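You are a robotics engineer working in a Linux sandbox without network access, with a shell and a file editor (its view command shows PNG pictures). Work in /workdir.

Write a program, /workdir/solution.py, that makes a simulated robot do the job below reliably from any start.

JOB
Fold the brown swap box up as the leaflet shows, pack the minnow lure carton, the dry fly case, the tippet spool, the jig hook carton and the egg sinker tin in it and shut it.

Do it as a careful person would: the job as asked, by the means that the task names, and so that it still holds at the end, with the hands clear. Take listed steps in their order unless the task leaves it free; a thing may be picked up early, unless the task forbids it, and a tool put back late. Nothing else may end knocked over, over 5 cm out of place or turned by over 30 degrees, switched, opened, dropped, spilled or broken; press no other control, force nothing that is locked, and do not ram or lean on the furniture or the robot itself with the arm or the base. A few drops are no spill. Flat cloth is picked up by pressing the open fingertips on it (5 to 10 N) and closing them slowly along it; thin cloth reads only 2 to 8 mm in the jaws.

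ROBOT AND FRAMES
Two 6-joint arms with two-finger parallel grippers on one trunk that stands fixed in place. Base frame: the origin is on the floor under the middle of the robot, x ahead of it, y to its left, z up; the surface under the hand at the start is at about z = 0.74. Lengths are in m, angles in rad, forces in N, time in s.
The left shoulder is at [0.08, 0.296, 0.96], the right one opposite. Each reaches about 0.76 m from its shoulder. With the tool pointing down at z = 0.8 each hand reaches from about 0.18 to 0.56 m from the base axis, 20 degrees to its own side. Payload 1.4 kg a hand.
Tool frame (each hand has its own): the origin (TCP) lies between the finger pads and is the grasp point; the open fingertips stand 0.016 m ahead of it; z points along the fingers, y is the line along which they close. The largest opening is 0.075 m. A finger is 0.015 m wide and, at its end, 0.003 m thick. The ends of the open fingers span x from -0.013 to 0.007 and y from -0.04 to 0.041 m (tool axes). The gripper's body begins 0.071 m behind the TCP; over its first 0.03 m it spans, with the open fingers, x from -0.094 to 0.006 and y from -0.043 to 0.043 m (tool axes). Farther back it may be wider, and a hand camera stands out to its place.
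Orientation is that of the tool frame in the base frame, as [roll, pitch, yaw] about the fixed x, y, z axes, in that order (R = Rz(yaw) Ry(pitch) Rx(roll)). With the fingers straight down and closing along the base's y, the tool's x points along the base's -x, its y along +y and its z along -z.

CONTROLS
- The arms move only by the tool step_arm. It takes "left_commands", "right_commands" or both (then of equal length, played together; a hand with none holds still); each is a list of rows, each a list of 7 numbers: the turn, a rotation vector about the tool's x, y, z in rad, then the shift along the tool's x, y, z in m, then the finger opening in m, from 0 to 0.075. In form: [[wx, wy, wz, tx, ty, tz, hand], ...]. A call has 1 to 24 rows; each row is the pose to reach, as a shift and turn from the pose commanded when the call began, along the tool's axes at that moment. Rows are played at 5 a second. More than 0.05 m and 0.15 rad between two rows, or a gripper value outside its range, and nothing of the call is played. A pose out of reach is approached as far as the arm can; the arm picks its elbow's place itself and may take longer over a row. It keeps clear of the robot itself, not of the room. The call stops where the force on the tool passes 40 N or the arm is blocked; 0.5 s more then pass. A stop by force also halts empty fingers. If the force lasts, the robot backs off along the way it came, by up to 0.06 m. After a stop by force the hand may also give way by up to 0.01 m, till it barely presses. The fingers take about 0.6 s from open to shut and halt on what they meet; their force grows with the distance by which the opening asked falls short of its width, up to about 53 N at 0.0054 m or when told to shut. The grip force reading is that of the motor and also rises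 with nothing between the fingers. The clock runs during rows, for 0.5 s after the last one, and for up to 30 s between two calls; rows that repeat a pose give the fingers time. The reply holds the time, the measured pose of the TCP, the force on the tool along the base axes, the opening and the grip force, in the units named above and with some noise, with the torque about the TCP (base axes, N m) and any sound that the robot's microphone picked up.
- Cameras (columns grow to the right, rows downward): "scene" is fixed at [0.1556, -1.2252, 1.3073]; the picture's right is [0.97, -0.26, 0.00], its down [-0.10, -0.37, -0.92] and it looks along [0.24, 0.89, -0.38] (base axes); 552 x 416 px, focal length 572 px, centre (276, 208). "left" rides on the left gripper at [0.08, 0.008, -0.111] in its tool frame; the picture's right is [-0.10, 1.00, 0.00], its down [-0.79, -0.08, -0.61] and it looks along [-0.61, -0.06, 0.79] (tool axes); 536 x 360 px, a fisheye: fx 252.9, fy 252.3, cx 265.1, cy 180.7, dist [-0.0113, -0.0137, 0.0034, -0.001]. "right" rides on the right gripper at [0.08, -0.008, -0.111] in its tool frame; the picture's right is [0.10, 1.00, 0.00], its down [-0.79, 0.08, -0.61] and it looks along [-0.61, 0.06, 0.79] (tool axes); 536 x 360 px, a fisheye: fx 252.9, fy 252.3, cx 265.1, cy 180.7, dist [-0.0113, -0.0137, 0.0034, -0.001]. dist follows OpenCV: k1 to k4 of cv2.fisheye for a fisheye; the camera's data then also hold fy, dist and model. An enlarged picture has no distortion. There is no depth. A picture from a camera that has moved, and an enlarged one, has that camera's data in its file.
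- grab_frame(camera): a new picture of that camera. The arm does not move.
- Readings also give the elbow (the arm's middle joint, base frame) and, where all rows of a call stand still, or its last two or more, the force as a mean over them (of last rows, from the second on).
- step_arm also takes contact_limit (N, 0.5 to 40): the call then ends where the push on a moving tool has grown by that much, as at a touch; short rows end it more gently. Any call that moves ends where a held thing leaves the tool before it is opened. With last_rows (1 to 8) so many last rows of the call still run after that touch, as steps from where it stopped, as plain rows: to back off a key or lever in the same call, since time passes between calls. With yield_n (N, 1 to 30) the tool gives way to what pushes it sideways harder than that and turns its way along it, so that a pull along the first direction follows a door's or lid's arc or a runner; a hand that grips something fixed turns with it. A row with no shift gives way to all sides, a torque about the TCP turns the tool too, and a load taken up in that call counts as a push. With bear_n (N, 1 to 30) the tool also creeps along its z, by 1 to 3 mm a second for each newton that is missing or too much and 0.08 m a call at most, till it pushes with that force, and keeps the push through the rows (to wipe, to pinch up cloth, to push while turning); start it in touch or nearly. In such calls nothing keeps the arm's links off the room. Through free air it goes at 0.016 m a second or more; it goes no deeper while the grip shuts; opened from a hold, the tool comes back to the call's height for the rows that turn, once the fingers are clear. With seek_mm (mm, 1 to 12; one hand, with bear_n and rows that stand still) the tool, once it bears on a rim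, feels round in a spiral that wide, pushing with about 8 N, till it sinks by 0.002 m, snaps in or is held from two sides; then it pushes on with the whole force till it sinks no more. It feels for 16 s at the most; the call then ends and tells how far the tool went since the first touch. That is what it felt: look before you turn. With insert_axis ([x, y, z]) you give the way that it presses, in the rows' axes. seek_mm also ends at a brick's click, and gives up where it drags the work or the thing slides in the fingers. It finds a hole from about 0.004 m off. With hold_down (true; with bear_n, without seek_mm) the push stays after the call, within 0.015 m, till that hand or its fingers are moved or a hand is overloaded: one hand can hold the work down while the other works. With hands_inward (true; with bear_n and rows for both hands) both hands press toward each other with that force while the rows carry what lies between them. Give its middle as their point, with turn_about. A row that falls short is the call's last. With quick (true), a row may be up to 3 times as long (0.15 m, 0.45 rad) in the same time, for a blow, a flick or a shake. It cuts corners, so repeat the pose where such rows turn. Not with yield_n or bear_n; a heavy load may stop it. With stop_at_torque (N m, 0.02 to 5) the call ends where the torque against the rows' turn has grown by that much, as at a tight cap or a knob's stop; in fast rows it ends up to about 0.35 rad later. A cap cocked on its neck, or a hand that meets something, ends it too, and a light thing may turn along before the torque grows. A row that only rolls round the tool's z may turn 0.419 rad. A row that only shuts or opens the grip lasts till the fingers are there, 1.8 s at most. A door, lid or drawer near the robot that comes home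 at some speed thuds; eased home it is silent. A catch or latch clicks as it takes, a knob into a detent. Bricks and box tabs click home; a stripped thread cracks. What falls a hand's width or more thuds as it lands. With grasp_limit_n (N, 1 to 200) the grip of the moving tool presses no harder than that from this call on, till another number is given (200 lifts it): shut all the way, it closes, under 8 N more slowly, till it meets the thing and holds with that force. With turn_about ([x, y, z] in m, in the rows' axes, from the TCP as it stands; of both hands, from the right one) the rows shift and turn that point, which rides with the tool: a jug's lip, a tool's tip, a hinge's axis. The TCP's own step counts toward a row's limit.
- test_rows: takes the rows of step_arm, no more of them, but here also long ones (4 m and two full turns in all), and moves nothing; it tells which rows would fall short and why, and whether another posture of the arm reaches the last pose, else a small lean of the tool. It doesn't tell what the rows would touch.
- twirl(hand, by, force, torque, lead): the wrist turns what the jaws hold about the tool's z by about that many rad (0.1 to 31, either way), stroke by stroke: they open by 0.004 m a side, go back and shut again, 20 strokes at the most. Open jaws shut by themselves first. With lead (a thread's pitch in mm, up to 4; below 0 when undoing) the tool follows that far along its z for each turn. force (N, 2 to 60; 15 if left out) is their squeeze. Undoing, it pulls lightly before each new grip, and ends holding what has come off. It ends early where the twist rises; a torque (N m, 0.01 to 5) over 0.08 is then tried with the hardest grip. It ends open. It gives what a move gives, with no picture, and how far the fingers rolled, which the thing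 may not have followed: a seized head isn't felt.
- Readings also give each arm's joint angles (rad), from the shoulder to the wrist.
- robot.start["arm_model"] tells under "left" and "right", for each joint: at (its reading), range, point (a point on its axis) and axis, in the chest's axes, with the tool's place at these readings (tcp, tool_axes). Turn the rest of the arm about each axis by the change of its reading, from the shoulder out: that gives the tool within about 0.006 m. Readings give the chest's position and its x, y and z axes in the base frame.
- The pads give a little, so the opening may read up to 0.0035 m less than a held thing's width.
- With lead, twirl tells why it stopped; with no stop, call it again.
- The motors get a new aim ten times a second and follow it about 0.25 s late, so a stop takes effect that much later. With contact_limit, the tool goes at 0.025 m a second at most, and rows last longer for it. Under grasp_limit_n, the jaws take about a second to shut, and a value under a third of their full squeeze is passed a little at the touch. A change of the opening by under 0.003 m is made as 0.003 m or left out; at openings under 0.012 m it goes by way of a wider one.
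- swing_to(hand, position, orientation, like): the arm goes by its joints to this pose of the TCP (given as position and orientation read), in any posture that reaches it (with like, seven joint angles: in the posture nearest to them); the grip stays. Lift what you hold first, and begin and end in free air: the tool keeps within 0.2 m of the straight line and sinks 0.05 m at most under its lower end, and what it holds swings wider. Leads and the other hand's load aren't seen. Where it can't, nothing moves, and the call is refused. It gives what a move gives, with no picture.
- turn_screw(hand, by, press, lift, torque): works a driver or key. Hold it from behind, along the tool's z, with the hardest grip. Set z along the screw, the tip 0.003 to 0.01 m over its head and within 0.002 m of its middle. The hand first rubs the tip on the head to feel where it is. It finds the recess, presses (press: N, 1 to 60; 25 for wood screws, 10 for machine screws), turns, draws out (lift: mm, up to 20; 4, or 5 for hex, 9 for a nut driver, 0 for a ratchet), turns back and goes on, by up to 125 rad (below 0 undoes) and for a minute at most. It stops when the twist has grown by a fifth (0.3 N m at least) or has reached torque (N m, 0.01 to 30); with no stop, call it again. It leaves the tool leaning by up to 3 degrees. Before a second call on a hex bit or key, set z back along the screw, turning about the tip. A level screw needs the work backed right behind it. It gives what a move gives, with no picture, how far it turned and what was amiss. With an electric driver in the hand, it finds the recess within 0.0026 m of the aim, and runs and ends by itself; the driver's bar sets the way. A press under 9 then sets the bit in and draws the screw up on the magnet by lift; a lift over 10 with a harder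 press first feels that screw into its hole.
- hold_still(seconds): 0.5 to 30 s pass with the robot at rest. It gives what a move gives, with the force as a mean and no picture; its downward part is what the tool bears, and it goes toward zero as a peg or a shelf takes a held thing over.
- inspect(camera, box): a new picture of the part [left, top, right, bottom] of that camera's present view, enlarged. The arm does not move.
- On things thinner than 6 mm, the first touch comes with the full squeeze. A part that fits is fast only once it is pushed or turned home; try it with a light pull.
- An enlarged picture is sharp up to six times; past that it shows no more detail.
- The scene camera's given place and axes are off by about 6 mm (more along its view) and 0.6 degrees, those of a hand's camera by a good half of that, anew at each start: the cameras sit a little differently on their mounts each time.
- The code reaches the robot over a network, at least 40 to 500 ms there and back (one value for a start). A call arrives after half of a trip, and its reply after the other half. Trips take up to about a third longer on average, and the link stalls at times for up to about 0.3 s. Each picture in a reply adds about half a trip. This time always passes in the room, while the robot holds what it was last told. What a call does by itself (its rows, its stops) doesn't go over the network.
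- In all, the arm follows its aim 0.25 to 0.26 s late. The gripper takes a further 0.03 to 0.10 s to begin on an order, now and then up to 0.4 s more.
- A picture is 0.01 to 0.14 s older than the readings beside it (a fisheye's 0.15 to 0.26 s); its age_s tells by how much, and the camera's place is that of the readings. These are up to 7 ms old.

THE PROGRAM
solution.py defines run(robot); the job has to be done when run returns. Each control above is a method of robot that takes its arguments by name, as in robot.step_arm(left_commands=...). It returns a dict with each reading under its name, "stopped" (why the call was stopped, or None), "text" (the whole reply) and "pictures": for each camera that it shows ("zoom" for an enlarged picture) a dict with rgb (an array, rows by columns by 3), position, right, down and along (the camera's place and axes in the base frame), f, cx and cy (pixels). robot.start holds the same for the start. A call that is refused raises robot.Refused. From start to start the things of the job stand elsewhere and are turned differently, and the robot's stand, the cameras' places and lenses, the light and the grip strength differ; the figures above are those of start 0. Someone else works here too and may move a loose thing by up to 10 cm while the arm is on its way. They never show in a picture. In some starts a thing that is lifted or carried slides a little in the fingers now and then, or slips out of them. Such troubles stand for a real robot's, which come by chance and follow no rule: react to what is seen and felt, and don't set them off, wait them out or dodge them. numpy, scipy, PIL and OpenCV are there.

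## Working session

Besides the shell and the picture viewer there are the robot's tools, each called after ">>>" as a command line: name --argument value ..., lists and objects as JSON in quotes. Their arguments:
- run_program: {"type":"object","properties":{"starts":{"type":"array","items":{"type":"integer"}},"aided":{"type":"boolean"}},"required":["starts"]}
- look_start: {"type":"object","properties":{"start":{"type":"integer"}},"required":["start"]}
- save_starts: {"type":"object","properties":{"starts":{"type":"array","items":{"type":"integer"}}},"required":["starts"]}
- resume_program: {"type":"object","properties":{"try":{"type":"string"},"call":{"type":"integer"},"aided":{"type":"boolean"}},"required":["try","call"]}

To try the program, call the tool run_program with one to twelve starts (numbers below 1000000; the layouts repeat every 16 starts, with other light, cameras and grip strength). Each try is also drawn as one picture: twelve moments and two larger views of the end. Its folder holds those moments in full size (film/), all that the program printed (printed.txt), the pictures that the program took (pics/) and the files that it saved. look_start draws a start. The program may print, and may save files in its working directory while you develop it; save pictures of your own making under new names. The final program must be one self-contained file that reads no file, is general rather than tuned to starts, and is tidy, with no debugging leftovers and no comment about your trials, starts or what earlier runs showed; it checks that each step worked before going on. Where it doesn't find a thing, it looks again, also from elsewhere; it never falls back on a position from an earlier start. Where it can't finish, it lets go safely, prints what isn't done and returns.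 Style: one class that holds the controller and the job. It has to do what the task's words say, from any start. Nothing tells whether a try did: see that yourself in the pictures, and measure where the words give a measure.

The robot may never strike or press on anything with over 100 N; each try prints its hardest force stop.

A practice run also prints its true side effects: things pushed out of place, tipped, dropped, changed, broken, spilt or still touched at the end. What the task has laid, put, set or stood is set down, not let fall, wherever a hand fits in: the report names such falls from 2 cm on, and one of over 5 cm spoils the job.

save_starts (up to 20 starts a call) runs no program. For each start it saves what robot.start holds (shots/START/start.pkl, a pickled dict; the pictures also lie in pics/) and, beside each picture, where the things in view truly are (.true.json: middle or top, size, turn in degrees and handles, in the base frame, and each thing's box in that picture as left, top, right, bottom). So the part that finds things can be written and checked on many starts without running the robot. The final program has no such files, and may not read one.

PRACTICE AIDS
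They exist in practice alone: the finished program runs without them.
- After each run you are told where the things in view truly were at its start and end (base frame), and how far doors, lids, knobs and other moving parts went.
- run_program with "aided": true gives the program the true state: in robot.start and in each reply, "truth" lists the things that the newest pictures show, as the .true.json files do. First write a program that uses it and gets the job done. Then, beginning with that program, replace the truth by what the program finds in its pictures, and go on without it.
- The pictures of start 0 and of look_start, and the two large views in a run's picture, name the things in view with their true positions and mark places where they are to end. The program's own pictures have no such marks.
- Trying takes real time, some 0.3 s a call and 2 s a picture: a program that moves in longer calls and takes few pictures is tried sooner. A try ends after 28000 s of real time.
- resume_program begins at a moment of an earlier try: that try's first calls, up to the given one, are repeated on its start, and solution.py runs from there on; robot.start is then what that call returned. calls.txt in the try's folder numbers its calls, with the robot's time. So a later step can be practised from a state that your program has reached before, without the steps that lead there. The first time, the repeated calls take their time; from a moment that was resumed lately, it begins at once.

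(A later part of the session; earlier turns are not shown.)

```bash
cd /workdir && ls && wc -l src/*.py
```

```text
bak
dev
dry.py
dryall.sh
e1.py
e2.py
e3.py
ed.py
exp
geo.py
last.sh
lg.sh
log.txt
lp.sh
lq.sh
ls.sh
mk.py
mk.sh
mkck.py
mkclean.py
model.py
mont.py
ms.sh
off.py
pics
rc.py
rob.py
runs
shots
solution.py
src
src_old1
src_old2
start0
t1.py
t10.py
t11.py
t12.py
t13.py
t14.py
t15.py
t16.py
t17.py
t18.py
t19.py
t2.py
t20.py
t21.py
t22.py
t23.py
t24.py
t25.py
t26.py
t27.py
t28.py
t29.py
t3.py
t30.py
t31.py
t32.py
t33.py
t34.py
t35.py
t36.py
t37.py
t38.py
t39.py
t4.py
t40.py
t41.py
t42.py
t43.py
t44.py
t45.py
t46.py
t47.py
t5.py
t6.py
t7.py
t8.py
t9.py
v
viz.py
   397 src/a_geo.py
   799 src/b_core.py
   450 src/c_fold.py
   267 src/d_lid.py
   249 src/e_pack.py
    41 src/f_job.py
  2203 total
```

```bash
cd /workdir && cat src/d_lid.py
```

```text
    # ------------------------------------------------------------------ back wall, wings and flap

    def grip_front(self):
        """Have the left hand hold the tray by the near end of its double front wall, unless it does."""
        def paths(along=(-0.05,)):
            return self.grip_paths([(x, *spot[1:]) for x in along], [lean(0, tilt) for tilt in (25, 32, 40, 15)])

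        arm, spot = self.arms["left"], vec(-0.05, 0.078, 0.028 if any(map(self.packed, self.goods)) else 0.016)
        self.withdraw("right")
        if arm.grip > 0 or arm.gap < 0.005 or np.linalg.norm(self.local(self.tool("left")[0]) - spot) > 0.014:
            if arm.wrench.any() or arm.grip == 0 < arm.gap - 0.001:
                self.lift_off("left", 0.03)
            if self.best_fit("left", paths())[0] < -0.004:
                self.grip("left", lambda: paths((-0.02, 0.01, 0.04)), 0.005)
                self.arrange("left", YAWS, left=paths)
                self.lift_off("left", 0.03)
            self.grip("left", paths, 0.005)

    def back_paths(self):
        """Ways to get a finger under the lid's end and swing the back wall up with it."""
        def under(angle, force=1.5, radius=0.19):
            tip = crease.point + radius * crease.radial(angle) - 0.004 * crease.onward(angle)
            return pose(tip, R, 0, force * crease.onward(angle))

        crease = self.crease("back")
        low = crease.point + 0.25 * crease.out + 0.014 * UP
        for heading in (80, 70, 60, 50, 40):
            R = self.facing(rz(heading - 90) @ rx(60) @ DOWN)
            yield [pose(low + 0.08 * UP, R, 0), pose(low), pose(low - 0.05 * crease.out), under(15, radius=0.2), under(25, radius=0.2),
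                   *map(under, range(35, 102, 11)), *[under(angle, 0) for angle in (90, 70, 45)], under(35, 0, 0.25)]

    def raise_back(self):
        """Lift the tray so that the lid comes off the table, and swing the back wall up."""
        poses = self.approach("right", self.back_paths)
        spot, R = self.aimed("left")
        self.reach("right", poses[1], within=0.003)
        self.move("left", pose(), pose(spot + 0.035 * UP, rot(self.crease("back").axis * 0.05) @ R), step=0.01)
        self.move("right", *poses[2:5], step=0.012)
        self.probe("right", "arc")
        self.move("left", pose(spot, R), pose(force=-18 * UP), step=0.008)
        self.move("right", *poses[5:-4], step=0.012)
        self.dwell(15)
        self.probe("right", "up")
        self.move("right", *poses[-4:], step=0.02)
        self.relax(3, "flap")
        self.loosen(0.006, 2)
        self.look("right", back=(0, 44, 55), lid=(-3, 6, 45))

    def fold_back(self, least=62):
        """Raise the back wall and the lid till the lid stands at some angle to the table."""
        for _ in range(3):
            if self.angle("back") + self.angle("lid") < 30:
                self.grip_front()
                self.arrange("left", (0, -8, -15), right=self.back_paths)
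                self.raise_back()
        if self.angle("back") + self.angle("lid") < 30:
            raise Failed("the back wall does not come up")
        for attempt in range(2):
            if self.angle("back") + self.angle("lid") < least:
                self.crease_lid(48 + 6 * attempt)

    def crease_lid(self, lid):
        """Bend the lid some way over the upright back wall, so that it stays raised."""
        self.stand_tray(dict(left=self.backing_paths, right=self.lid_paths))
        self.stand_lid_up(lid)
        self.dwell(20)
        self.probe("right", "stood")
        steps = np.linspace(1, 0, 10)
        self.together({"right": [self.raising(t, lid, max(0, 7 * t - 3), 0.01 * (1 - t)) for t in steps],
                       "left": [self.backing(max(0, 7 * t - 2), 13) for t in steps]})
        self.move("right", self.raising(0, off=0.03), step=0.012)
        self.move("left", self.backing(), self.backing(off=0.012))
        self.lift_off("left")
        self.look("left", "right", back=(5, 48, 62), lid=(0, 22, 50))

    def look_at_lid(self, *hands):
        """Look at the box, whose raised lid may have sunk or risen a little."""
        self.look(*hands, **{name: self.angle(name) + vec(-14, 0, 9) for name in ("back", "lid")})

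    def wing_path(self, name, slant, lead):
        crease, start = self.crease(name, -0.043), self.angle(name) + lead
        down = unit(self.crease(name, 0.01).point - self.crease(name).point)

        def at(angle, gap, back=0.0):
            radial = crease.radial(angle)
            z = cos(slant) * down - sin(slant) * radial
            return pose(crease.point + 0.021 * radial - back * z, axes(z, np.cross(radial, z)), gap)

        wide = 0.04 + 0.0006 * lead
        return [at(start, wide, 0.08), at(start, wide), *[at(angle, 0) for angle in (*np.linspace(start, 150, 10), 120, 90)],
                at(90, 0.02), at(90, 0.02, 0.08), at(90, OPEN, 0.08)]

    def flap_path(self, slant, along):
        start, lid, across = max(self.angle("flap"), 5), self.angle("lid"), self.box_frame()[1][:, 0]
        give = np.clip(self.angle("back") + lid - 44, 0, 34)

        def at(angle, gap, back=0.0, strain=0.0):
            crease = self.crease("flap", along, lid=lid - give * strain)
            z = sin(slant) * across - cos(slant) * crease.radial(angle)
            return pose(crease.point + 0.013 * crease.radial(angle) - back * z, axes(z, np.cross(across, z)), gap, -1.5 * strain * crease.up)

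        return [at(start, 0.045, 0.06), at(start, 0.045), *[at(start + (115 - start) * t, 0, 0, min(1, 2 * t)) for t in np.linspace(0, 1, 11)],
                at(92, 0, 0, 0.7), at(69, 0, 0, 0.4), at(69, 0.03, 0, 0.4), at(69, 0.03, 0.06, 0.4), at(69, OPEN, 0.06, 0.4)]

    def twist(self, name, rest):
        """Take a wing or the flap by its faces, turn it in so far that it springs back to its rest, and look where it stands."""
        def paths():
            if name == "flap":
                return (self.flap_path(slant, along) for slant in (30, 40, 48) for along in (-0.02, 0.03))
            return (self.wing_path(name, slant, lead) for lead in (0, 20) for slant in (20, 10, 0))

        self.fold_back(52)
        self.grip_front()
        self.arrange("left", (0, -10, -20, -30, -40) if name == "flap" else (-50, -60, -70, -40), right=paths)
        arm, poses = self.arms["right"], self.approach("right", paths, self.look_at_lid)
        self.reach("right", poses[1], step=0.015, within=0.002)
        self.move("right", *[poses[2]] * 3)
        self.probe("right", "gripped")
        if arm.gap > 0.001 and self.move("right", *poses[3:-5], step=0.008):
            self.dwell(15)
            self.probe("right", "twisted")
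            if arm.gap > 0.001:
                self.expect(name, rest, 2)
            self.move("right", *poses[-5:], step=0.015)
        else:
            tip, R = self.tool("right")
            self.move("right", pose(gap=0.03), pose(tip - 0.07 * R[:, 2]), step=0.015)
            self.survey("right")
        self.look_at_lid("right")
        self.look("right", **{name: (-10, self.angle(name), 95)})

    def fold_wings(self):
        for name, rest in (("wingF", 89), ("wingN", 89), ("flap", 62)):
            for _ in range(4):
                if self.angle(name) < rest - 12:
                    self.twist(name, rest)
            if self.angle(name) < rest - 12:
                raise Failed("a wing or the flap does not fold")

    # ------------------------------------------------------------------ shutting

    def astride(self, lid, press, heel, gap=0.07):
        """The pose with one fingertip low on the upright back wall and the other on the lid, and their two pushes."""
        crease = self.crease("lid", 0, back=90)
        low = crease.point - 0.0145 * crease.out - CARD / 2 * crease.up
        surface = crease.point - CARD / 2 * crease.onward(lid)
        along = (low - surface) @ crease.radial(lid)
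        high = surface + (along + math.sqrt(along ** 2 + gap ** 2 - (low - surface) @ (low - surface))) * crease.radial(lid)
        y = unit(high - low)
        R = axes(np.cross(y, -crease.axis), y)
        meet = high + crease.onward(lid) * (high - low)[2] / sin(lid)
        return pose(meet, R, gap, press * crease.onward(lid) + heel * crease.up, at=(meet - (low + high) / 2) @ R)

    def on_flap(self, R, lid, flap, push=0.0, drag=0.0, off=0.0):
        """The pose in which the shut fingers bear on the flap's outer face, the back wall being upright."""
        crease = self.crease("flap", 0, back=90, lid=lid)
        spot = crease.point + 0.018 * crease.radial(flap) - (CARD / 2 + off) * crease.onward(flap)
        return pose(spot, R, 0, -push * self.box_frame()[1][:, 1] - drag * UP, at=(0, -0.003, 0))

    def backing(self, force=0.0, weight=0.0, off=0.0, rise=0.0):
        """The pose in which the left fingers straddle the front wall's outer edge, to back the tray and hold it down."""
        return pose(self.world((0, 0.083 + off, 0.036 + off / 3 + rise)), self.facing(rz(15) @ rx(-55) @ DOWN), 0.012,
                    self.facing(vec(0, -force, -weight)), finger=1)

    def raising(self, t, end=40, force=0.0, off=0.0):
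        """The pose in which a right finger has pushed the lid part of the way from its rest to an upright back wall.
        The finger slides toward the hinge, so that its friction keeps the tray from tipping."""
        back, lid = self.angle("back"), self.angle("lid")
        crease, angle = self.crease("lid", 0, back=back + (90 - back) * t), lid + (max(end, lid) - lid) * t
        spot = crease.point + (0.072 - 0.015 * t) * crease.radial(angle) - CARD / 2 * crease.onward(angle) + self.facing(vec(0, -off, 0))
        return pose(spot, self.astride(40, 0, 0).R, 0.07, force * crease.onward(angle), finger=1)

    def flap_paths(self):
        for tilt, pitch in ((22, 0), (22, 15), (28, 25)):
            R = self.facing(rx(-tilt) @ ry(-pitch) @ DOWN)
            yield [self.on_flap(R, 72, 65), self.on_flap(R, 72, 112, 12), *self.backing_paths()[0]]

    def backing_paths(self):
        return [[self.backing(off=0.03, rise=0.05), self.backing(), self.backing(5, 13)]]

    def lid_paths(self):
        return [[self.raising(0, off=0.05), self.raising(0.5, force=2), self.astride(40, 3, 0), self.astride(72, 4.5, 10.5), self.astride(83, 6.5, 0)]]

    def stand_tray(self, *needs):
        """Slide the tray, unless it stands so, to where the hands can take the paths of the first of some needs
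        that can be met, and let go of it."""
        self.withdraw("right")
        for work in needs:
            if min(self.best_fit(hand, paths())[0] for hand, paths in work.items()) > -0.003 and abs(self.x[5]) < 0.6:
                break
            self.grip_front()
            if self.arrange("left", YAWS, **work) > -0.003:
                break
        if self.arms["left"].wrench.any():
            self.lift_off("left", 0.03)
        self.look_at_lid("left")

    def stand_lid_up(self, lid=40):
        """Push the back wall upright with the right hand, while the left backs the tray."""
        self.swing("right", self.raising(0, off=0.05))
        self.approach("left", self.backing_paths)
        self.reach("left", self.backing(off=0.012), self.backing(off=0.003, rise=0.003), step=0.01)
        self.move("left", *[self.backing(2, rise=0.003)] * 2, self.backing(2.5, 13), step=0.003)
        self.probe("left", "backed")
        self.move("right", self.raising(0, off=0.05), self.raising(0, off=0.008), step=0.01)
        steps = np.linspace(0, 1, 13)
        self.together({"right": [self.raising(t, lid, t * lid / 13) for t in steps], "left": [self.backing(2.5 + 2.5 * t, 13) for t in steps]})
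        self.probe("right", "raised")

    def bring_lid_over(self):
        """Take the lid nearly down with one finger, while the other keeps the back wall upright."""
        steps, lid = np.linspace(0, 1, 13), max(40, self.angle("lid"))
        self.together({"right": [self.astride(lid + (AJAR - lid) * t, 3 + t, 2 * min(1, 3 * t)) for t in steps],
                       "left": [self.backing(5, 13) for t in steps]})
        self.together({"right": [self.astride(AJAR, 4, 0)] * 4, "left": [self.backing(5 * t, 13 * t) for t in (0.6, 0.3, 0, 0)]})
        self.probe("right", "over")
        self.move("left", self.backing(off=0.025), step=0.012)

    def tuck_flap(self):
        """See where the flap hangs, bend it in over the front wall and take it down behind it."""
        _, y, z = self.local(self.finger("right", 1)) - self.local(self.crease("lid", 0, back=90).point)
        lid, flap = math.degrees(math.atan2(y, z - CARD / 2)), self.angle("flap")
        R = self.first_fit("left", self.flap_paths())[0].R
        self.move("left", self.on_flap(R, lid, flap, off=0.035), step=0.012)
        self.expect("back", 90, 1)
        self.look("left", lid=(lid - 8, lid, lid + 8), flap=(flap - 15, flap, flap + 15))
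        lid, flap, steps = self.angle("back") + self.angle("lid") - 90, self.angle("flap"), np.linspace(0, 1, 13)
        self.reach("left", self.on_flap(R, lid, flap, off=0.015), self.on_flap(R, lid, flap, off=0.003), step=0.008)
        self.together({"right": [self.astride(AJAR, 4, 10.5 * t) for t in steps],
                       "left": [self.on_flap(R, lid, flap + (112 - flap) * t, 12 * t, 0.5 + 2 * t) for t in steps]})
        self.probe("left", "bent")
        steps = steps[::2]
        self.together({"right": [self.astride(AJAR + (83 - lid) * t, 4.5, 10.5) for t in steps],
                       "left": [self.on_flap(R, lid + (85 - lid) * t, 112 - 7 * t, 12, 3) for t in steps]})
        self.probe("left", "tucked")
        self.together({"right": [self.astride(AJAR + 83 - lid + 2 * t, 4.5 + 2 * t, 10.5 * (1 - t)) for t in steps],
                       "left": [self.on_flap(R, 85 - 2 * t, 105 - 30 * t, 12 * max(0, 1 - 1.3 * t)) for t in steps]})
        self.move("right", self.astride(AJAR + 84 - lid, 2, 0))
        self.move("left", pose(self.world((0, 0.105, 0.1))), step=0.012)
        self.lift_off("right")
        self.expect("flap", 72, 2)
        self.look("left", back=(40, 87, 91), lid=(30, 84, 95))
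        self.withdraw("right")

    def shut(self):
        for _ in range(3):
            self.withdraw("left")
            self.stand_tray(dict(left=self.flap_paths, right=self.lid_paths))
            self.stand_lid_up()
            self.bring_lid_over()
            self.tuck_flap()
            if self.angle("back") + self.angle("lid") > 166:
                self.press("left", (0, 0.068, 0.046), [lean(0, tilt) for tilt in (5, 20, 35)] + [lean(-60, 40)], 7, 0.018)
                self.dwell(20)
                self.probe("left", "home")
                self.lift_off("left")
                self.expect("back", 88, 1.5)
                self.look("left", lid=(45, 91, 96))
                self.withdraw("left")
                if self.angle("back") + self.angle("lid") > 176:
                    return
            self.survey("left")
            for name in ("wingF", "wingN"):
                self.look("left", **{name: (0, self.angle(name), 95)})
            self.fold_wings()
        raise Failed("the lid does not stay shut")
```

```bash
cd /workdir && cat src/c_fold.py
```

```text
    # ------------------------------------------------------------------ holding and shifting

    def crease(self, name, along=0.0, **angles):
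        """A point on a crease, its axis, and where its panel points when flat and when folded square;
        the other creases stand as they are, or at the angles given."""
        panel = PANELS[name]
        R, t = panel_frames([math.radians(angles.get(key, self.angle(key))) for key in NAMES])[panel.parent]
        point, R = self.world(R @ (panel.pivot + along * np.abs(panel.axis)) + t, R)
        axis, up = R @ panel.axis, R[:, 2]
        crease = SimpleNamespace(point=point, axis=axis, out=np.cross(up, axis), up=up)
        crease.radial = lambda angle: cos(angle) * crease.out + sin(angle) * up
        crease.onward = lambda angle: cos(angle) * up - sin(angle) * crease.out
        return crease

    def facing(self, R):
        """Tool axes of the box frame in the base frame."""
        return self.box_frame()[1] @ R

    def press(self, hand, spot, turns, force, gap=0.0):
        """Come down on a spot of the box and bear on it."""
        def paths():
            for R in turns:
                yield [pose(self.world(spot) + rise * UP, self.facing(R), gap, -push * UP)
                       for rise, push in ((0.075, 0), (0.012, 0), (0, 1), (0, 1), (0, force))]

        poses = self.approach(hand, paths)
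        self.move(hand, *poses[:2])
        self.move(hand, *poses[2:4], step=0.004)
        if not any(self.move(hand, pose(poses[4].p, force=-share * force * UP)) for share in (1, 0.9, 0.75)):
            raise Failed("the %s hand cannot bear on the box" % hand)

    def hold(self, hand):
        """Pin the base to the table with the shut fingertips, from the hand's own side, unless they pin it."""
        way, y, force = (-1, 0.05, 28) if hand == "left" else (1, -0.045, 20)
        if not self.arms[hand].wrench.any():
            self.withdraw(*HANDS)
            self.press(hand, (0, y, 0.001), [lean(way * heading, tilt, way * roll) for heading, tilt, roll in (
                (80, 35, 80), (70, 35, 45), (65, 36, 20), (60, 40, 0), (65, 46, 20))], force)

    def lift_off(self, hand, gap=None):
        """Stop pushing, open the fingers if asked to, and rise."""
        self.move(hand, pose())
        if gap:
            self.move(hand, pose(gap=min(OPEN, max(gap, self.arms[hand].gap + 0.01))), pose())
        self.move(hand, pose(self.tool(hand)[0] + 0.06 * UP))

    def withdraw(self, *hands):
        """Take hands off the box and out of the way."""
        for hand in hands:
            arm = self.arms[hand]
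            grips = arm.grip == 0 and arm.gap > 0.001
            if grips or arm.wrench.any():
                self.lift_off(hand, 0.03 if grips else None)
        for hand in hands:
            if np.linalg.norm(self.tool(hand)[0] - PARK[hand]) > 0.03:
                self.swing(hand, pose(PARK[hand], DOWN, 0))

    def carried(self, hand, origin, turn, force=(0, 0, 0)):
        """The pose of a hand that the box follows, for the box to stand at another place."""
        (p, R), (here, facing) = self.aimed(hand), self.box_frame()
        return pose(origin + turn @ facing.T @ (p - here), turn @ facing.T @ R, force=force)

    def placed(self, x, y, yaw):
        self.x[[0, 1, 5]] = x, y, math.radians(yaw)
        self.loosen(0.006, 2)

    def drag(self, low, high):
        """Slide the blank, with two fingertips on its base, to within some distances from the robot, unless it is there."""
        goal = vec((low + high) / 2, self.home[1] - 0.003, self.x[2])
        for attempt in range(6):
            if low < self.x[0] < high and abs(self.x[1] - goal[1]) < 0.015 and abs(self.x[5]) < 0.09 + 0.03 * attempt:
                return
            self.withdraw("left")
            if self.arms["right"].wrench.any():
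                self.lift_off("right")
            self.press("right", (0, -0.02, 0.002), [lean(0, tilt) for tilt in (5, 20, 35)], 12, 0.07)
            here, yaw = self.x[:3].copy(), math.degrees(self.x[5])
            push, count = 5 * unit(goal - here) - 12 * UP, 2 + int(max(np.linalg.norm(goal - here) / 0.02, abs(yaw) / 5))
            self.follow("right", [self.carried("right", here + (goal - here) * t, rz(yaw * (1 - t)), push)
                                  for t in (*np.linspace(0, 1, count)[1:], 1)], 16, UP)
            self.placed(*(here + self.tool("right")[0] - self.world((0, -0.02, 0)))[:2], yaw / 3)
            self.move("right", pose(self.tool("right")[0]))
            self.lift_off("right")
            self.look("right")
        raise Failed("the blank does not slide")

    def grip_paths(self, spots, turns):
        for spot, R in itertools.product(spots, turns):
            yield [pose(self.world(spot) + rise * UP, self.facing(R), 0.034, -push * UP)
                   for rise, push in ((0.075, 0), (0.035, 0), (0, 0), (0, 18))]

    def grip(self, hand, paths, least):
        """Take an upright wall between the fingers and pin the box down with it."""
        for _ in range(3):
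            poses = self.approach(hand, paths)
            self.move(hand, *poses[:2])
            self.reach(hand, poses[2], step=0.01, within=0.002)
            self.move(hand, pose(gap=0), pose(), pose())
            if self.arms[hand].gap > least:
                self.move(hand, pose(force=-18 * UP))
                return
            self.lift_off(hand, 0.034)
        raise Failed("the %s hand gets no hold on the box" % hand)

    def limits(self, yaw):
        """How far toward the leaflet (x) and toward the goods and their board (y) the box may stand at a yaw."""
        (x, y, z), (x0, y0, _) = (self.local(self.card_points()) @ rz(yaw).T).T, self.home
        edges = [self.goods[name][1] - thing.length / 2 if name in self.goods else y0 + 0.19 for name, thing in GOODS.items()]
        edge = min([edge for edge in edges if edge > y0 + 0.17], default=np.inf)
        return vec(x0 + 0.175 - (x - 0.6 * z).max(), min(edge - 0.015 - max(0.115, y[z < 0.035].max()), y0 + 0.19 - y[z < 0.012].max()))

    def arrange(self, hand, yaws, **work):
        """Slide the tray, by the wall that a hand grips, to where the paths that are to follow have room to spare, at one
        of some yaws (the first is preferred), and pin it down again. Tells how much there is to spare."""
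        arm, state, (x0, y0) = self.arms[hand], self.x.copy(), self.home[:2]
        here, q = vec(*state[:2], math.degrees(state[5])), arm.q
        usual, near = vec(0.41, min(y0 + 0.05, -0.1), yaws[0]), x0 - (0.115 if hand == "left" else 0.088)
        places = {(min(max(x, near), far), front - y, yaw) for yaw, (far, front) in zip(yaws, map(self.limits, yaws))
                  for x in (0.335, 0.36, 0.385, 0.41, 0.435, 0.46) for y in (0, 0.025, 0.05, 0.08, 0.11) if far > near}
        costs = sorted((np.linalg.norm((place - usual) * (0.05, 0.05, 0.0002)), place) for place in places)
        if min(yaws) - 5 < here[2] < max(yaws) + 5 and here[0] > near - 0.006 and here[1] < self.limits(here[2])[1] + 0.005:
            costs.insert(0, (0, tuple(here)))
        best = (-np.inf, here)
        for cost, (x, y, yaw) in costs:
            if best[0] > 0.015 - cost:
                break
            held = self.carried(hand, vec(x, y, state[2]), rz(yaw))
            spare = self.best_fit(hand, [[held]])[0]
            arm.q, self.x[[0, 1, 5]] = self.solve(hand, held.p, held.R)[0], (x, y, math.radians(yaw))
            for worker, paths in work.items():
                if spare - cost > best[0]:
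                    spare = min(spare, self.best_fit(worker, paths(), 0.015)[0])
            arm.q, self.x = q, state.copy()
            if spare - cost > best[0]:
                best = min(spare, 0.0151) - cost, vec(x, y, yaw)
        self.remark("arrange", round(best[0], 3), best[1].round(3))
        if np.abs(best[1] - here).max() > 1e-6:
            way = [self.carried(hand, vec(x, y, state[2]), rz(yaw)) for x, y, yaw in np.linspace(here, best[1], 5)]
            self.move(hand, *way, pose(force=-18 * UP), step=0.008)
            self.placed(*best[1])
        return best[0]

    # ------------------------------------------------------------------ sides and ears

    def pinch(self, name, harder):
        """Raise a side a stage farther off the table: one finger stands on the base, the other grips the side's edge
        against it, and the hand rolls about the first."""
        inset, length, start = 0.026, 0.043, max(0.0, self.angle(name))
        dip, end, rest, squeeze = (-3.5, 26, 10, 17) if start < 4 else (-3, 44, 22, 14)

        def path(outer, along, weight, slant):
            def straddle(span, roll, force, gap=None, rise=0.0):
                R, push = axes(-crease.onward(roll), outer * crease.radial(roll)), -force * (UP + slant * crease.out)
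                return pose(crease.point - inset * crease.out + rise * UP, R, gap or span, push, at=(0, -outer * span / 2, 0))

            crease, span, bite = self.crease(name, along), inset + length * cos(start), length * sin(start)
            wide = min(OPEN, span + 0.008)
            poses = [straddle(wide, 0, 0, rise=0.045), straddle(wide, 0, 0, rise=0.012 + bite), straddle(wide, dip, 0, rise=0.008),
                     straddle(wide, dip, 1), straddle(wide, dip, weight), straddle(span, dip, weight, span - 0.025)]
            for angle in np.linspace(start, end, 9)[1:]:
                x, z = inset + length * cos(angle), length * sin(angle) - CARD
                span = math.sqrt(x * x + z * z - bite * bite)
                roll = math.degrees(math.atan2(z, x) - math.atan2(bite, span))
                poses.append(straddle(span, roll, weight, span - 0.025))
            return poses + [straddle(wide, 0.3 * roll, weight / 2), straddle(wide, 0, 0, rise=0.002), straddle(wide, 0, 0, rise=0.055)]

        first, raised = 1 if name == "sideF" else -1, False
        poses = self.approach("right", lambda: (path(outer, along, *load) for load in ((27, 0), (24, 0.12), (21, 0.21))
                                                for along in (-0.055, -0.03) for outer in (first, -first)))
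        self.reach("right", *poses[1:3], step=0.01)
        self.move("right", poses[3], poses[3], step=0.003)
        if self.move("right", poses[4], step=0.003) and self.move("right", *[poses[5]] * 6, step=0.003, grasp_limit_n=squeeze + harder):
            self.move("right", *poses[6:-3], step=0.003)
            self.probe("right", "pinch")
            raised = self.arms["right"].gap > poses[-4].gap + 0.012
            self.dwell(8 if raised else 0.5)
            self.move("right", *poses[-3:-1], step=0.004)
        self.move("right", poses[-1], grasp_limit_n=200)
        self.look("right", **{name: (0, rest if raised else start + 2, 34)})
        return raised

    def lift_side(self, name):
        """Pinch a side up till a finger gets under it, squeezing harder where it slips."""
        slips = 0
        for _ in range(8):
            if self.angle(name) > 15:
                return
            self.withdraw("left")
            slips += not self.pinch(name, 2.5 * min(slips, 2))
        raise Failed("a side does not come off the table")

    def touch(self, crease, R, angle, force=0.0, bite=0.011):
        """The pose in which the shut fingers bear on a side's outer face at an angle, pushing it on."""
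        radial, onward = crease.radial(angle), crease.onward(angle)
        finger = R[:, 2] - crease.axis * (R[:, 2] @ crease.axis)
        share, finger = np.linalg.norm(finger), unit(finger)
        face, shape = np.cross(crease.axis, -finger), fingertip(bite) @ R.T
        if finger @ onward > 0:
            tip = crease.point + (0.043 - bite) * radial - (CARD / 2 + (shape[:4] @ onward).max()) * onward
            return pose(tip, R, 0, force * onward)
        tip = crease.point + 0.043 * radial - CARD / 2 * onward + bite * share * finger - (shape[4:] @ face).max() * face
        tip[2] = max(tip[2], self.x[2] + 0.004)
        push = unit(onward + 2 * face)
        return pose(tip, R, 0, force * push / max(0.45, push @ onward))

    def side_turns(self, hand, crease):
        """Tool axes that lay the back of a finger against a side, leaning away from the other hand, best first."""
        way = -1 if hand == "left" else 1
        for heading, tilt, roll, sway in ((90, 30, 90, 15), (90, 30, 90, 5), (75, 30, 75, 5), (75, 30, 75, -5), (75, 42, 75, 0),
                                          (60, 30, 60, -5), (72, 45, 0, 0), (64, 52, 0, 0), (55, 52, 0, 0)):
            yield rot(crease.axis * -math.radians(sway)) @ self.facing(lean(way * heading, tilt, way * roll))

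    def overfold(self, name):
        """Push a side that stands off the table far past square, and keep it there till the crease has set."""
        def paths():
            crease, start = self.crease(name, -0.055), self.angle(name)
            for R in self.side_turns("right", crease):
                outside, done = self.touch(crease, R, start).p + 0.008 * crease.out, self.touch(crease, R, 70)
                yield [*[pose(outside + rise * UP, R, 0) for rise in (0.05, 0.01, 0)], self.touch(crease, R, start, 1),
                       *[self.touch(crease, R, angle, np.interp(angle - start, (0, 20), (1.5, 6)), np.interp(angle, (70, 130), (0.014, 0.008)))
                         for angle in np.arange(start + 4, 136, 7)], self.touch(crease, R, 146, 14, 0.008),
                       self.touch(crease, R, 130, 2, 0.008), self.touch(crease, R, 100), done, pose(done.p + 0.05 * UP)]

        poses = self.approach("right", paths)
        self.move("right", *poses[:2])
        self.reach("right", poses[2], step=0.005, within=0.002)
        self.move("right", poses[3], step=0.003)
        if self.follow("right", poses[4:-5], 13, lost=0.025):
            self.move("right", poses[-5], step=0.003)
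            self.dwell(20)
            self.probe("right", "overfold")
            self.move("right", *poses[-4:], step=0.008)
            for ear in ("fear", "bear"):
                self.expect(ear + name[-1], -6, 3)
            self.look("right", **{name: (15, 85, 92)})
        else:
            self.probe("right", "half")
            self.move("right", pose(self.tool("right")[0]), step=0.005)
            self.lift_off("right")
            self.look("right", **{name: (0, self.angle(name), 90)})

    def square_side(self, hand, name, along):
        """Nudge a side that has sagged outward upright again."""
        def paths():
            crease, start = self.crease(name, along), min(self.angle(name), 85) - 15
            for R in self.side_turns(hand, crease):
                poses = [self.touch(crease, R, angle, force) for angle, force in ((start, 0), (85, 1), (96, 2), (start, 0))]
                above = pose(poses[0].p + 0.05 * UP, R, 0)
                yield [above, *poses, above]

        self.move(hand, *self.approach(hand, paths), step=0.007)
        self.expect(name, 86, 3)
        self.look(hand)

    def stand_blank(self, side):
        """Slide the blank to where the hands have room at its far side, clear of the leaflet, or at its near side."""
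        x0, y0, _ = self.home
        far = max(x0 - 0.09, min(0.41 + 0.25 * min(0, y0 + 0.19), x0 + 0.025))
        self.drag(*((max(far - 0.03, x0 - 0.11), far) if side == "F" else (0.388, min(0.415, x0 + 0.055))))

    def fold_sides(self):
        self.calibrate("right")
        if np.linalg.norm(self.x[:3] - self.home) < 0.03 and "left" not in self.calibrated:
            self.home = self.x[:3].copy()
        if self.home[0] > 0.43 and self.angle("sideN") < 15:
            self.drag(self.home[0] - 0.025, self.home[0] + 0.015)
            self.lift_side("sideN")
        self.stand_blank("F")
        self.calibrate("left")
        self.locate(*GOODS)
        for k in "FN":
            for attempt in range(5):
                if self.angle("side" + k) > (78 if attempt else 70):
                    break
                self.stand_blank(k)
                self.lift_side("side" + k)
                self.hold("left")
                self.overfold("side" + k)
            else:
                raise Failed("a side does not stay up")

    def fold_ear(self, hand, name):
        """Swing an ear in with the shut fingers, and past square so that it stays."""
        def path(heading, tilt, roll, sway):
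            crease = self.crease(name, -0.005 * np.sign(PANELS[name].pivot[0]))
            inward, start = unit(crease.up * (1, 1, 0)), min(self.angle(name), 60) - 18

            def against(angle, force=0.0, off=0.0, rise=0.0):
                radial, onward = crease.radial(angle), crease.onward(angle)
                R = rot(np.cross(inward, UP) * math.radians(sway) * cos(angle)) @ self.facing(lean(heading, tilt, roll))
                shape = fingertip(0.023 / -R[2, 2]) @ R.T
                weights = np.exp((shape @ onward - (shape @ onward).max()) / 0.003)
                radius = np.interp(angle, (50, 115), (0.044, 0.031)) - weights @ shape @ radial / weights.sum()
                tip = crease.point + radius * radial + rise * UP - (CARD / 2 + off + (shape @ onward).max()) * onward
                return pose(tip, R, 0, force * onward)

            return [*[against(start, 0, 0.008, rise) for rise in (0.06, 0.02, 0)],
                    *[against(angle, 1.2) for angle in np.linspace(start, 152 + 2 * attempt, 13)],
                    *[against(angle) for angle in (118, 94, 70)], against(70, rise=0.07)]

        way, side = -1 if hand == "left" else 1, "side" + name[-1]
        turns = [(85, 30, 85, 12), (80, 30, 80, 6), (75, 35, 75, 0), (65, 35, 65, 0)]
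        turns += [(55, 30, 55, 0)] if side == "sideN" else [(75, 35, 0, 0), (72, 45, 0, 0), (66, 52, 0, 0), (55, 52, 0, 0)]
        for attempt in range(5):
            if self.angle(name) > (88 if name.startswith("bear") else 81) - 2 * attempt:
                return
            self.stand_blank(name[-1])
            self.hold(OTHER[hand])
            poses = self.approach(hand, lambda: (path(way * heading, tilt, way * roll, sway) for heading, tilt, roll, sway in turns))
            self.move(hand, *poses[:2])
            self.move(hand, *poses[2:-4], step=0.006)
            self.dwell(20)
            self.probe(hand, "ear")
            self.move(hand, *poses[-4:], step=0.01)
            self.expect(side, self.angle(side) - 3, 4)
            self.look(hand, **{name: (-20, 89, 100)})
        raise Failed("an ear does not stay in")

    def fold_ears(self):
        for hand, name in (("right", "bearN"), ("right", "bearF"), ("left", "fearF")):
            self.fold_ear(hand, name)
        self.hold("right")
        self.square_side("left", "sideF", 0.05)
        self.fold_ear("left", "fearN")

    # ------------------------------------------------------------------ the front wall

    def on_panel(self, name, point, **angles):
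        """Where a point of the flat blank comes to lie, and its panel's normal, if some creases had other angles."""
        R, t = panel_frames([math.radians(angles.get(key, self.angle(key))) for key in NAMES])[name]
        point, R = self.world(R @ point + t, R)
        return point, R[:, 2]

    def grip_side(self):
        self.withdraw("left")
        self.lift_off("right", 0.034)
        self.grip("right", lambda: self.grip_paths([(-0.1015, -0.025, 0.0135)], [lean(90, tilt, 90) for tilt in (36, 30, 20, 10)]), 0.001)
        self.expect("sideN", 90, 1)

    def under_front(self, R, angle, radius, force=0.0, ahead=0.0):
        """The pose in which the shut fingers lift the front wall from outside."""
        crease = self.crease("front")
        tip = crease.point + radius * crease.radial(angle) - 0.002 * crease.onward(angle) + ahead * crease.out
        return pose(tip, R, 0, force * crease.onward(angle))

    def lifting_paths(self):
        """Ways to get a finger under the front wall and swing it up."""
        span = 0.075 if self.angle("top") + self.angle("inner") < 45 else 0.038
        for pitch in (0, 10, 20, 30):
            R = self.facing(rx(-40) @ ry(-pitch) @ DOWN)
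            yield [self.under_front(R, 38, 0.155), self.under_front(R, 19, 0.124), self.under_front(R, 18, span - 0.005),
                   *[self.under_front(R, angle, min(span, np.interp(angle, (18, 60), (0.075, 0.05))), 0.5 + angle / 40) for angle in range(25, 96, 10)],
                   self.under_front(R, 60, 0.06), self.under_front(R, 60, 0.07, ahead=0.05)]

    def raise_front(self):
        """Lift the blank by its near side, get a finger under the front wall and raise it."""
        poses = self.approach("left", self.lifting_paths)
        spot, R = self.aimed("right")
        self.move("left", *poses[:2])
        self.move("right", pose(), pose(spot + 0.04 * UP, rot(self.crease("front").axis * 0.12) @ R), step=0.01)
        self.move("left", poses[2], step=0.01)
        self.probe("left", "under")
        self.move("right", pose(spot, R), pose(force=-20 * UP), step=0.008)
        self.move("left", *poses[3:-2], step=0.005)
        self.probe("left", "upright")
        self.move("left", *poses[-2:], step=0.012)
        self.relax(2, "top", "inner")
        self.look("left", front=(0, 44, 60))

    def roll_paths(self):
        """Ways to stand the front wall up and turn its upper part over the ears, between the fingers."""
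        def over(bend):
            top = np.interp(bend, (0, 20, 105, 150, 180), (0, 10, 95, 97, 80))
            tip, normal = self.on_panel("inner", vec(0, np.interp(bend, (50, 100), (0.157, 0.16)), 0), front=90, top=top, inner=bend - top)
            tilt, ahead = np.interp(bend, (0, 70, 90, 130, 170), (40, 35, 28, 18, 0)), self.box_frame()[1][:, 1]
            gap = np.interp(bend, (15, 60), (0, 1)) * (np.interp(bend, (60, 80), (0.094, 0.083)) - self.local(tip)[1]) / cos(tilt)
            force = np.interp(bend, (0, 30), (2, 6)) * normal if bend < 65 else \
                -np.interp(bend, (100, 120, 150), (6, 7, 3)) * UP - np.interp(bend, (60, 80, 120, 150), (0, 4, 4, 1)) * ahead
            return pose(tip, self.facing(rx(-tilt) @ ry(-pitch) @ DOWN), gap, force, finger=-1)

        def sprung(angle, back=0.0, force=0.0):
            held, turn = over(bent), rot(crease.axis * math.radians(angle - 90))
            tip = crease.point + turn @ (held.p - back * held.R[:, 2] - crease.point)
            return pose(tip, turn @ held.R, held.gap + 0.012 * (force == 0), force * crease.onward(angle), finger=-1)

        crease, start = self.crease("front"), min(self.angle("front"), 80)
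        bent = np.clip(self.angle("top") + self.angle("inner") - 25, 60, 110)
        for pitch in (0, 10, 20, 30, 38):
            R = self.facing(rx(-40) @ ry(-pitch) @ DOWN)
            if self.angle("top") + self.angle("inner") < 55:
                bends, poses = range(0, 141, 10), [self.under_front(R, start, 0.075, ahead=0.045)]
                poses += [self.under_front(R, angle, radius, force) for angle, radius, force in (
                    (start, 0.06, 0), (start / 2 + 45, 0.052, 1.5), (95, 0.05, 2.9), (86, 0.05, 0.5), (86, 0.074, 0.5))]
            else:
                bends, poses = np.maximum(range(0, 141, 10), bent), [sprung(start, 0.06), sprung(start)]
                poses += [sprung(angle, force=5) for angle in np.linspace(start, 90, 4)]
            yield [*poses, *map(over, bends), *[pose(self.world((0, 0.078, 0.004)), self.facing(rx(tilt) @ ry(-pitch) @ DOWN), 0.01) for tilt in (0, 6)]]

    def roll_front(self):
        poses = self.approach("left", self.roll_paths)
        self.move("left", *poses[:6], step=0.006)
        self.follow("left", poses[6:13])
        self.follow("left", poses[13:-2], limit=14, guided=self.box_frame()[1][:, 1])
        return poses[-2].R

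    def lock_front(self, R):
        """Slide the fingers down both walls to the base, squeeze the walls together there and rock the hand,
        which works the inner one down, till its tabs click."""
        across, foot, gap = self.box_frame()[1][:, 0], self.world((0, 0.083, 0.004)), 0.029
        for tilt in (3, 6, 6, 8, 4, 8, 6, 8, 4, 8, 6, 8):
            self.move("left", pose(gap=gap), *[pose(foot, R, gap, -13 * UP, finger=1)] * 3, step=0.008)
            self.probe("left", "down")
            spot = self.world((0, 0.078, 0.004))
            self.move("left", *[pose(spot, R, 0, -8 * UP)] * 4, *[pose(spot, rot(across * math.radians(tilt)) @ R, 0, -8 * UP)] * 3)
            self.probe("left", "squeeze")
            if self.clicked or self.arms["left"].gap < 0.005:
                break
            gap = 0.018 if self.arms["left"].gap < 0.012 else 0.029
        self.move("left", pose(R=R))
        self.lift_off("left", 0.03)

    def fold_front(self):
        self.clicked = self.clicked and self.angle("front") > 30
        for _ in range(6):
            if self.clicked:
                break
            if self.arms["right"].gap < 0.001 or not self.arms["right"].wrench.any():
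                self.grip_side()
            paths = self.lifting_paths if self.angle("front") < 30 else self.roll_paths
            if self.best_fit("left", paths())[0] < 0 or self.x[0] < self.home[0] - 0.094:
                self.withdraw("left")
                self.arrange("right", YAWS, left=paths)
            if self.angle("sideF") < 79:
                self.square_side("left", "sideF", 0.02)
            if self.angle("front") < 30:
                self.raise_front()
                continue
            self.lock_front(self.roll_front())
            if not self.clicked:
                self.expect("top", 52, 1)
                self.relax(5, "sideF")
                self.look("left", front=(10, 55, 92), inner=(-50, 65, 130))
        if not self.clicked:
            raise Failed("the front wall does not lock")
        for name, angle in dict(front=90, top=81, inner=98, fearF=90, fearN=90, sideF=89.5, sideN=89.5).items():
            self.expect(name, angle, 0.5)
        self.withdraw("right")
        self.press("left", (0, 0.078, 0.045), [lean(-45, tilt, -80) for tilt in (10, 25, 40)], 22)
        self.lift_off("left")
```

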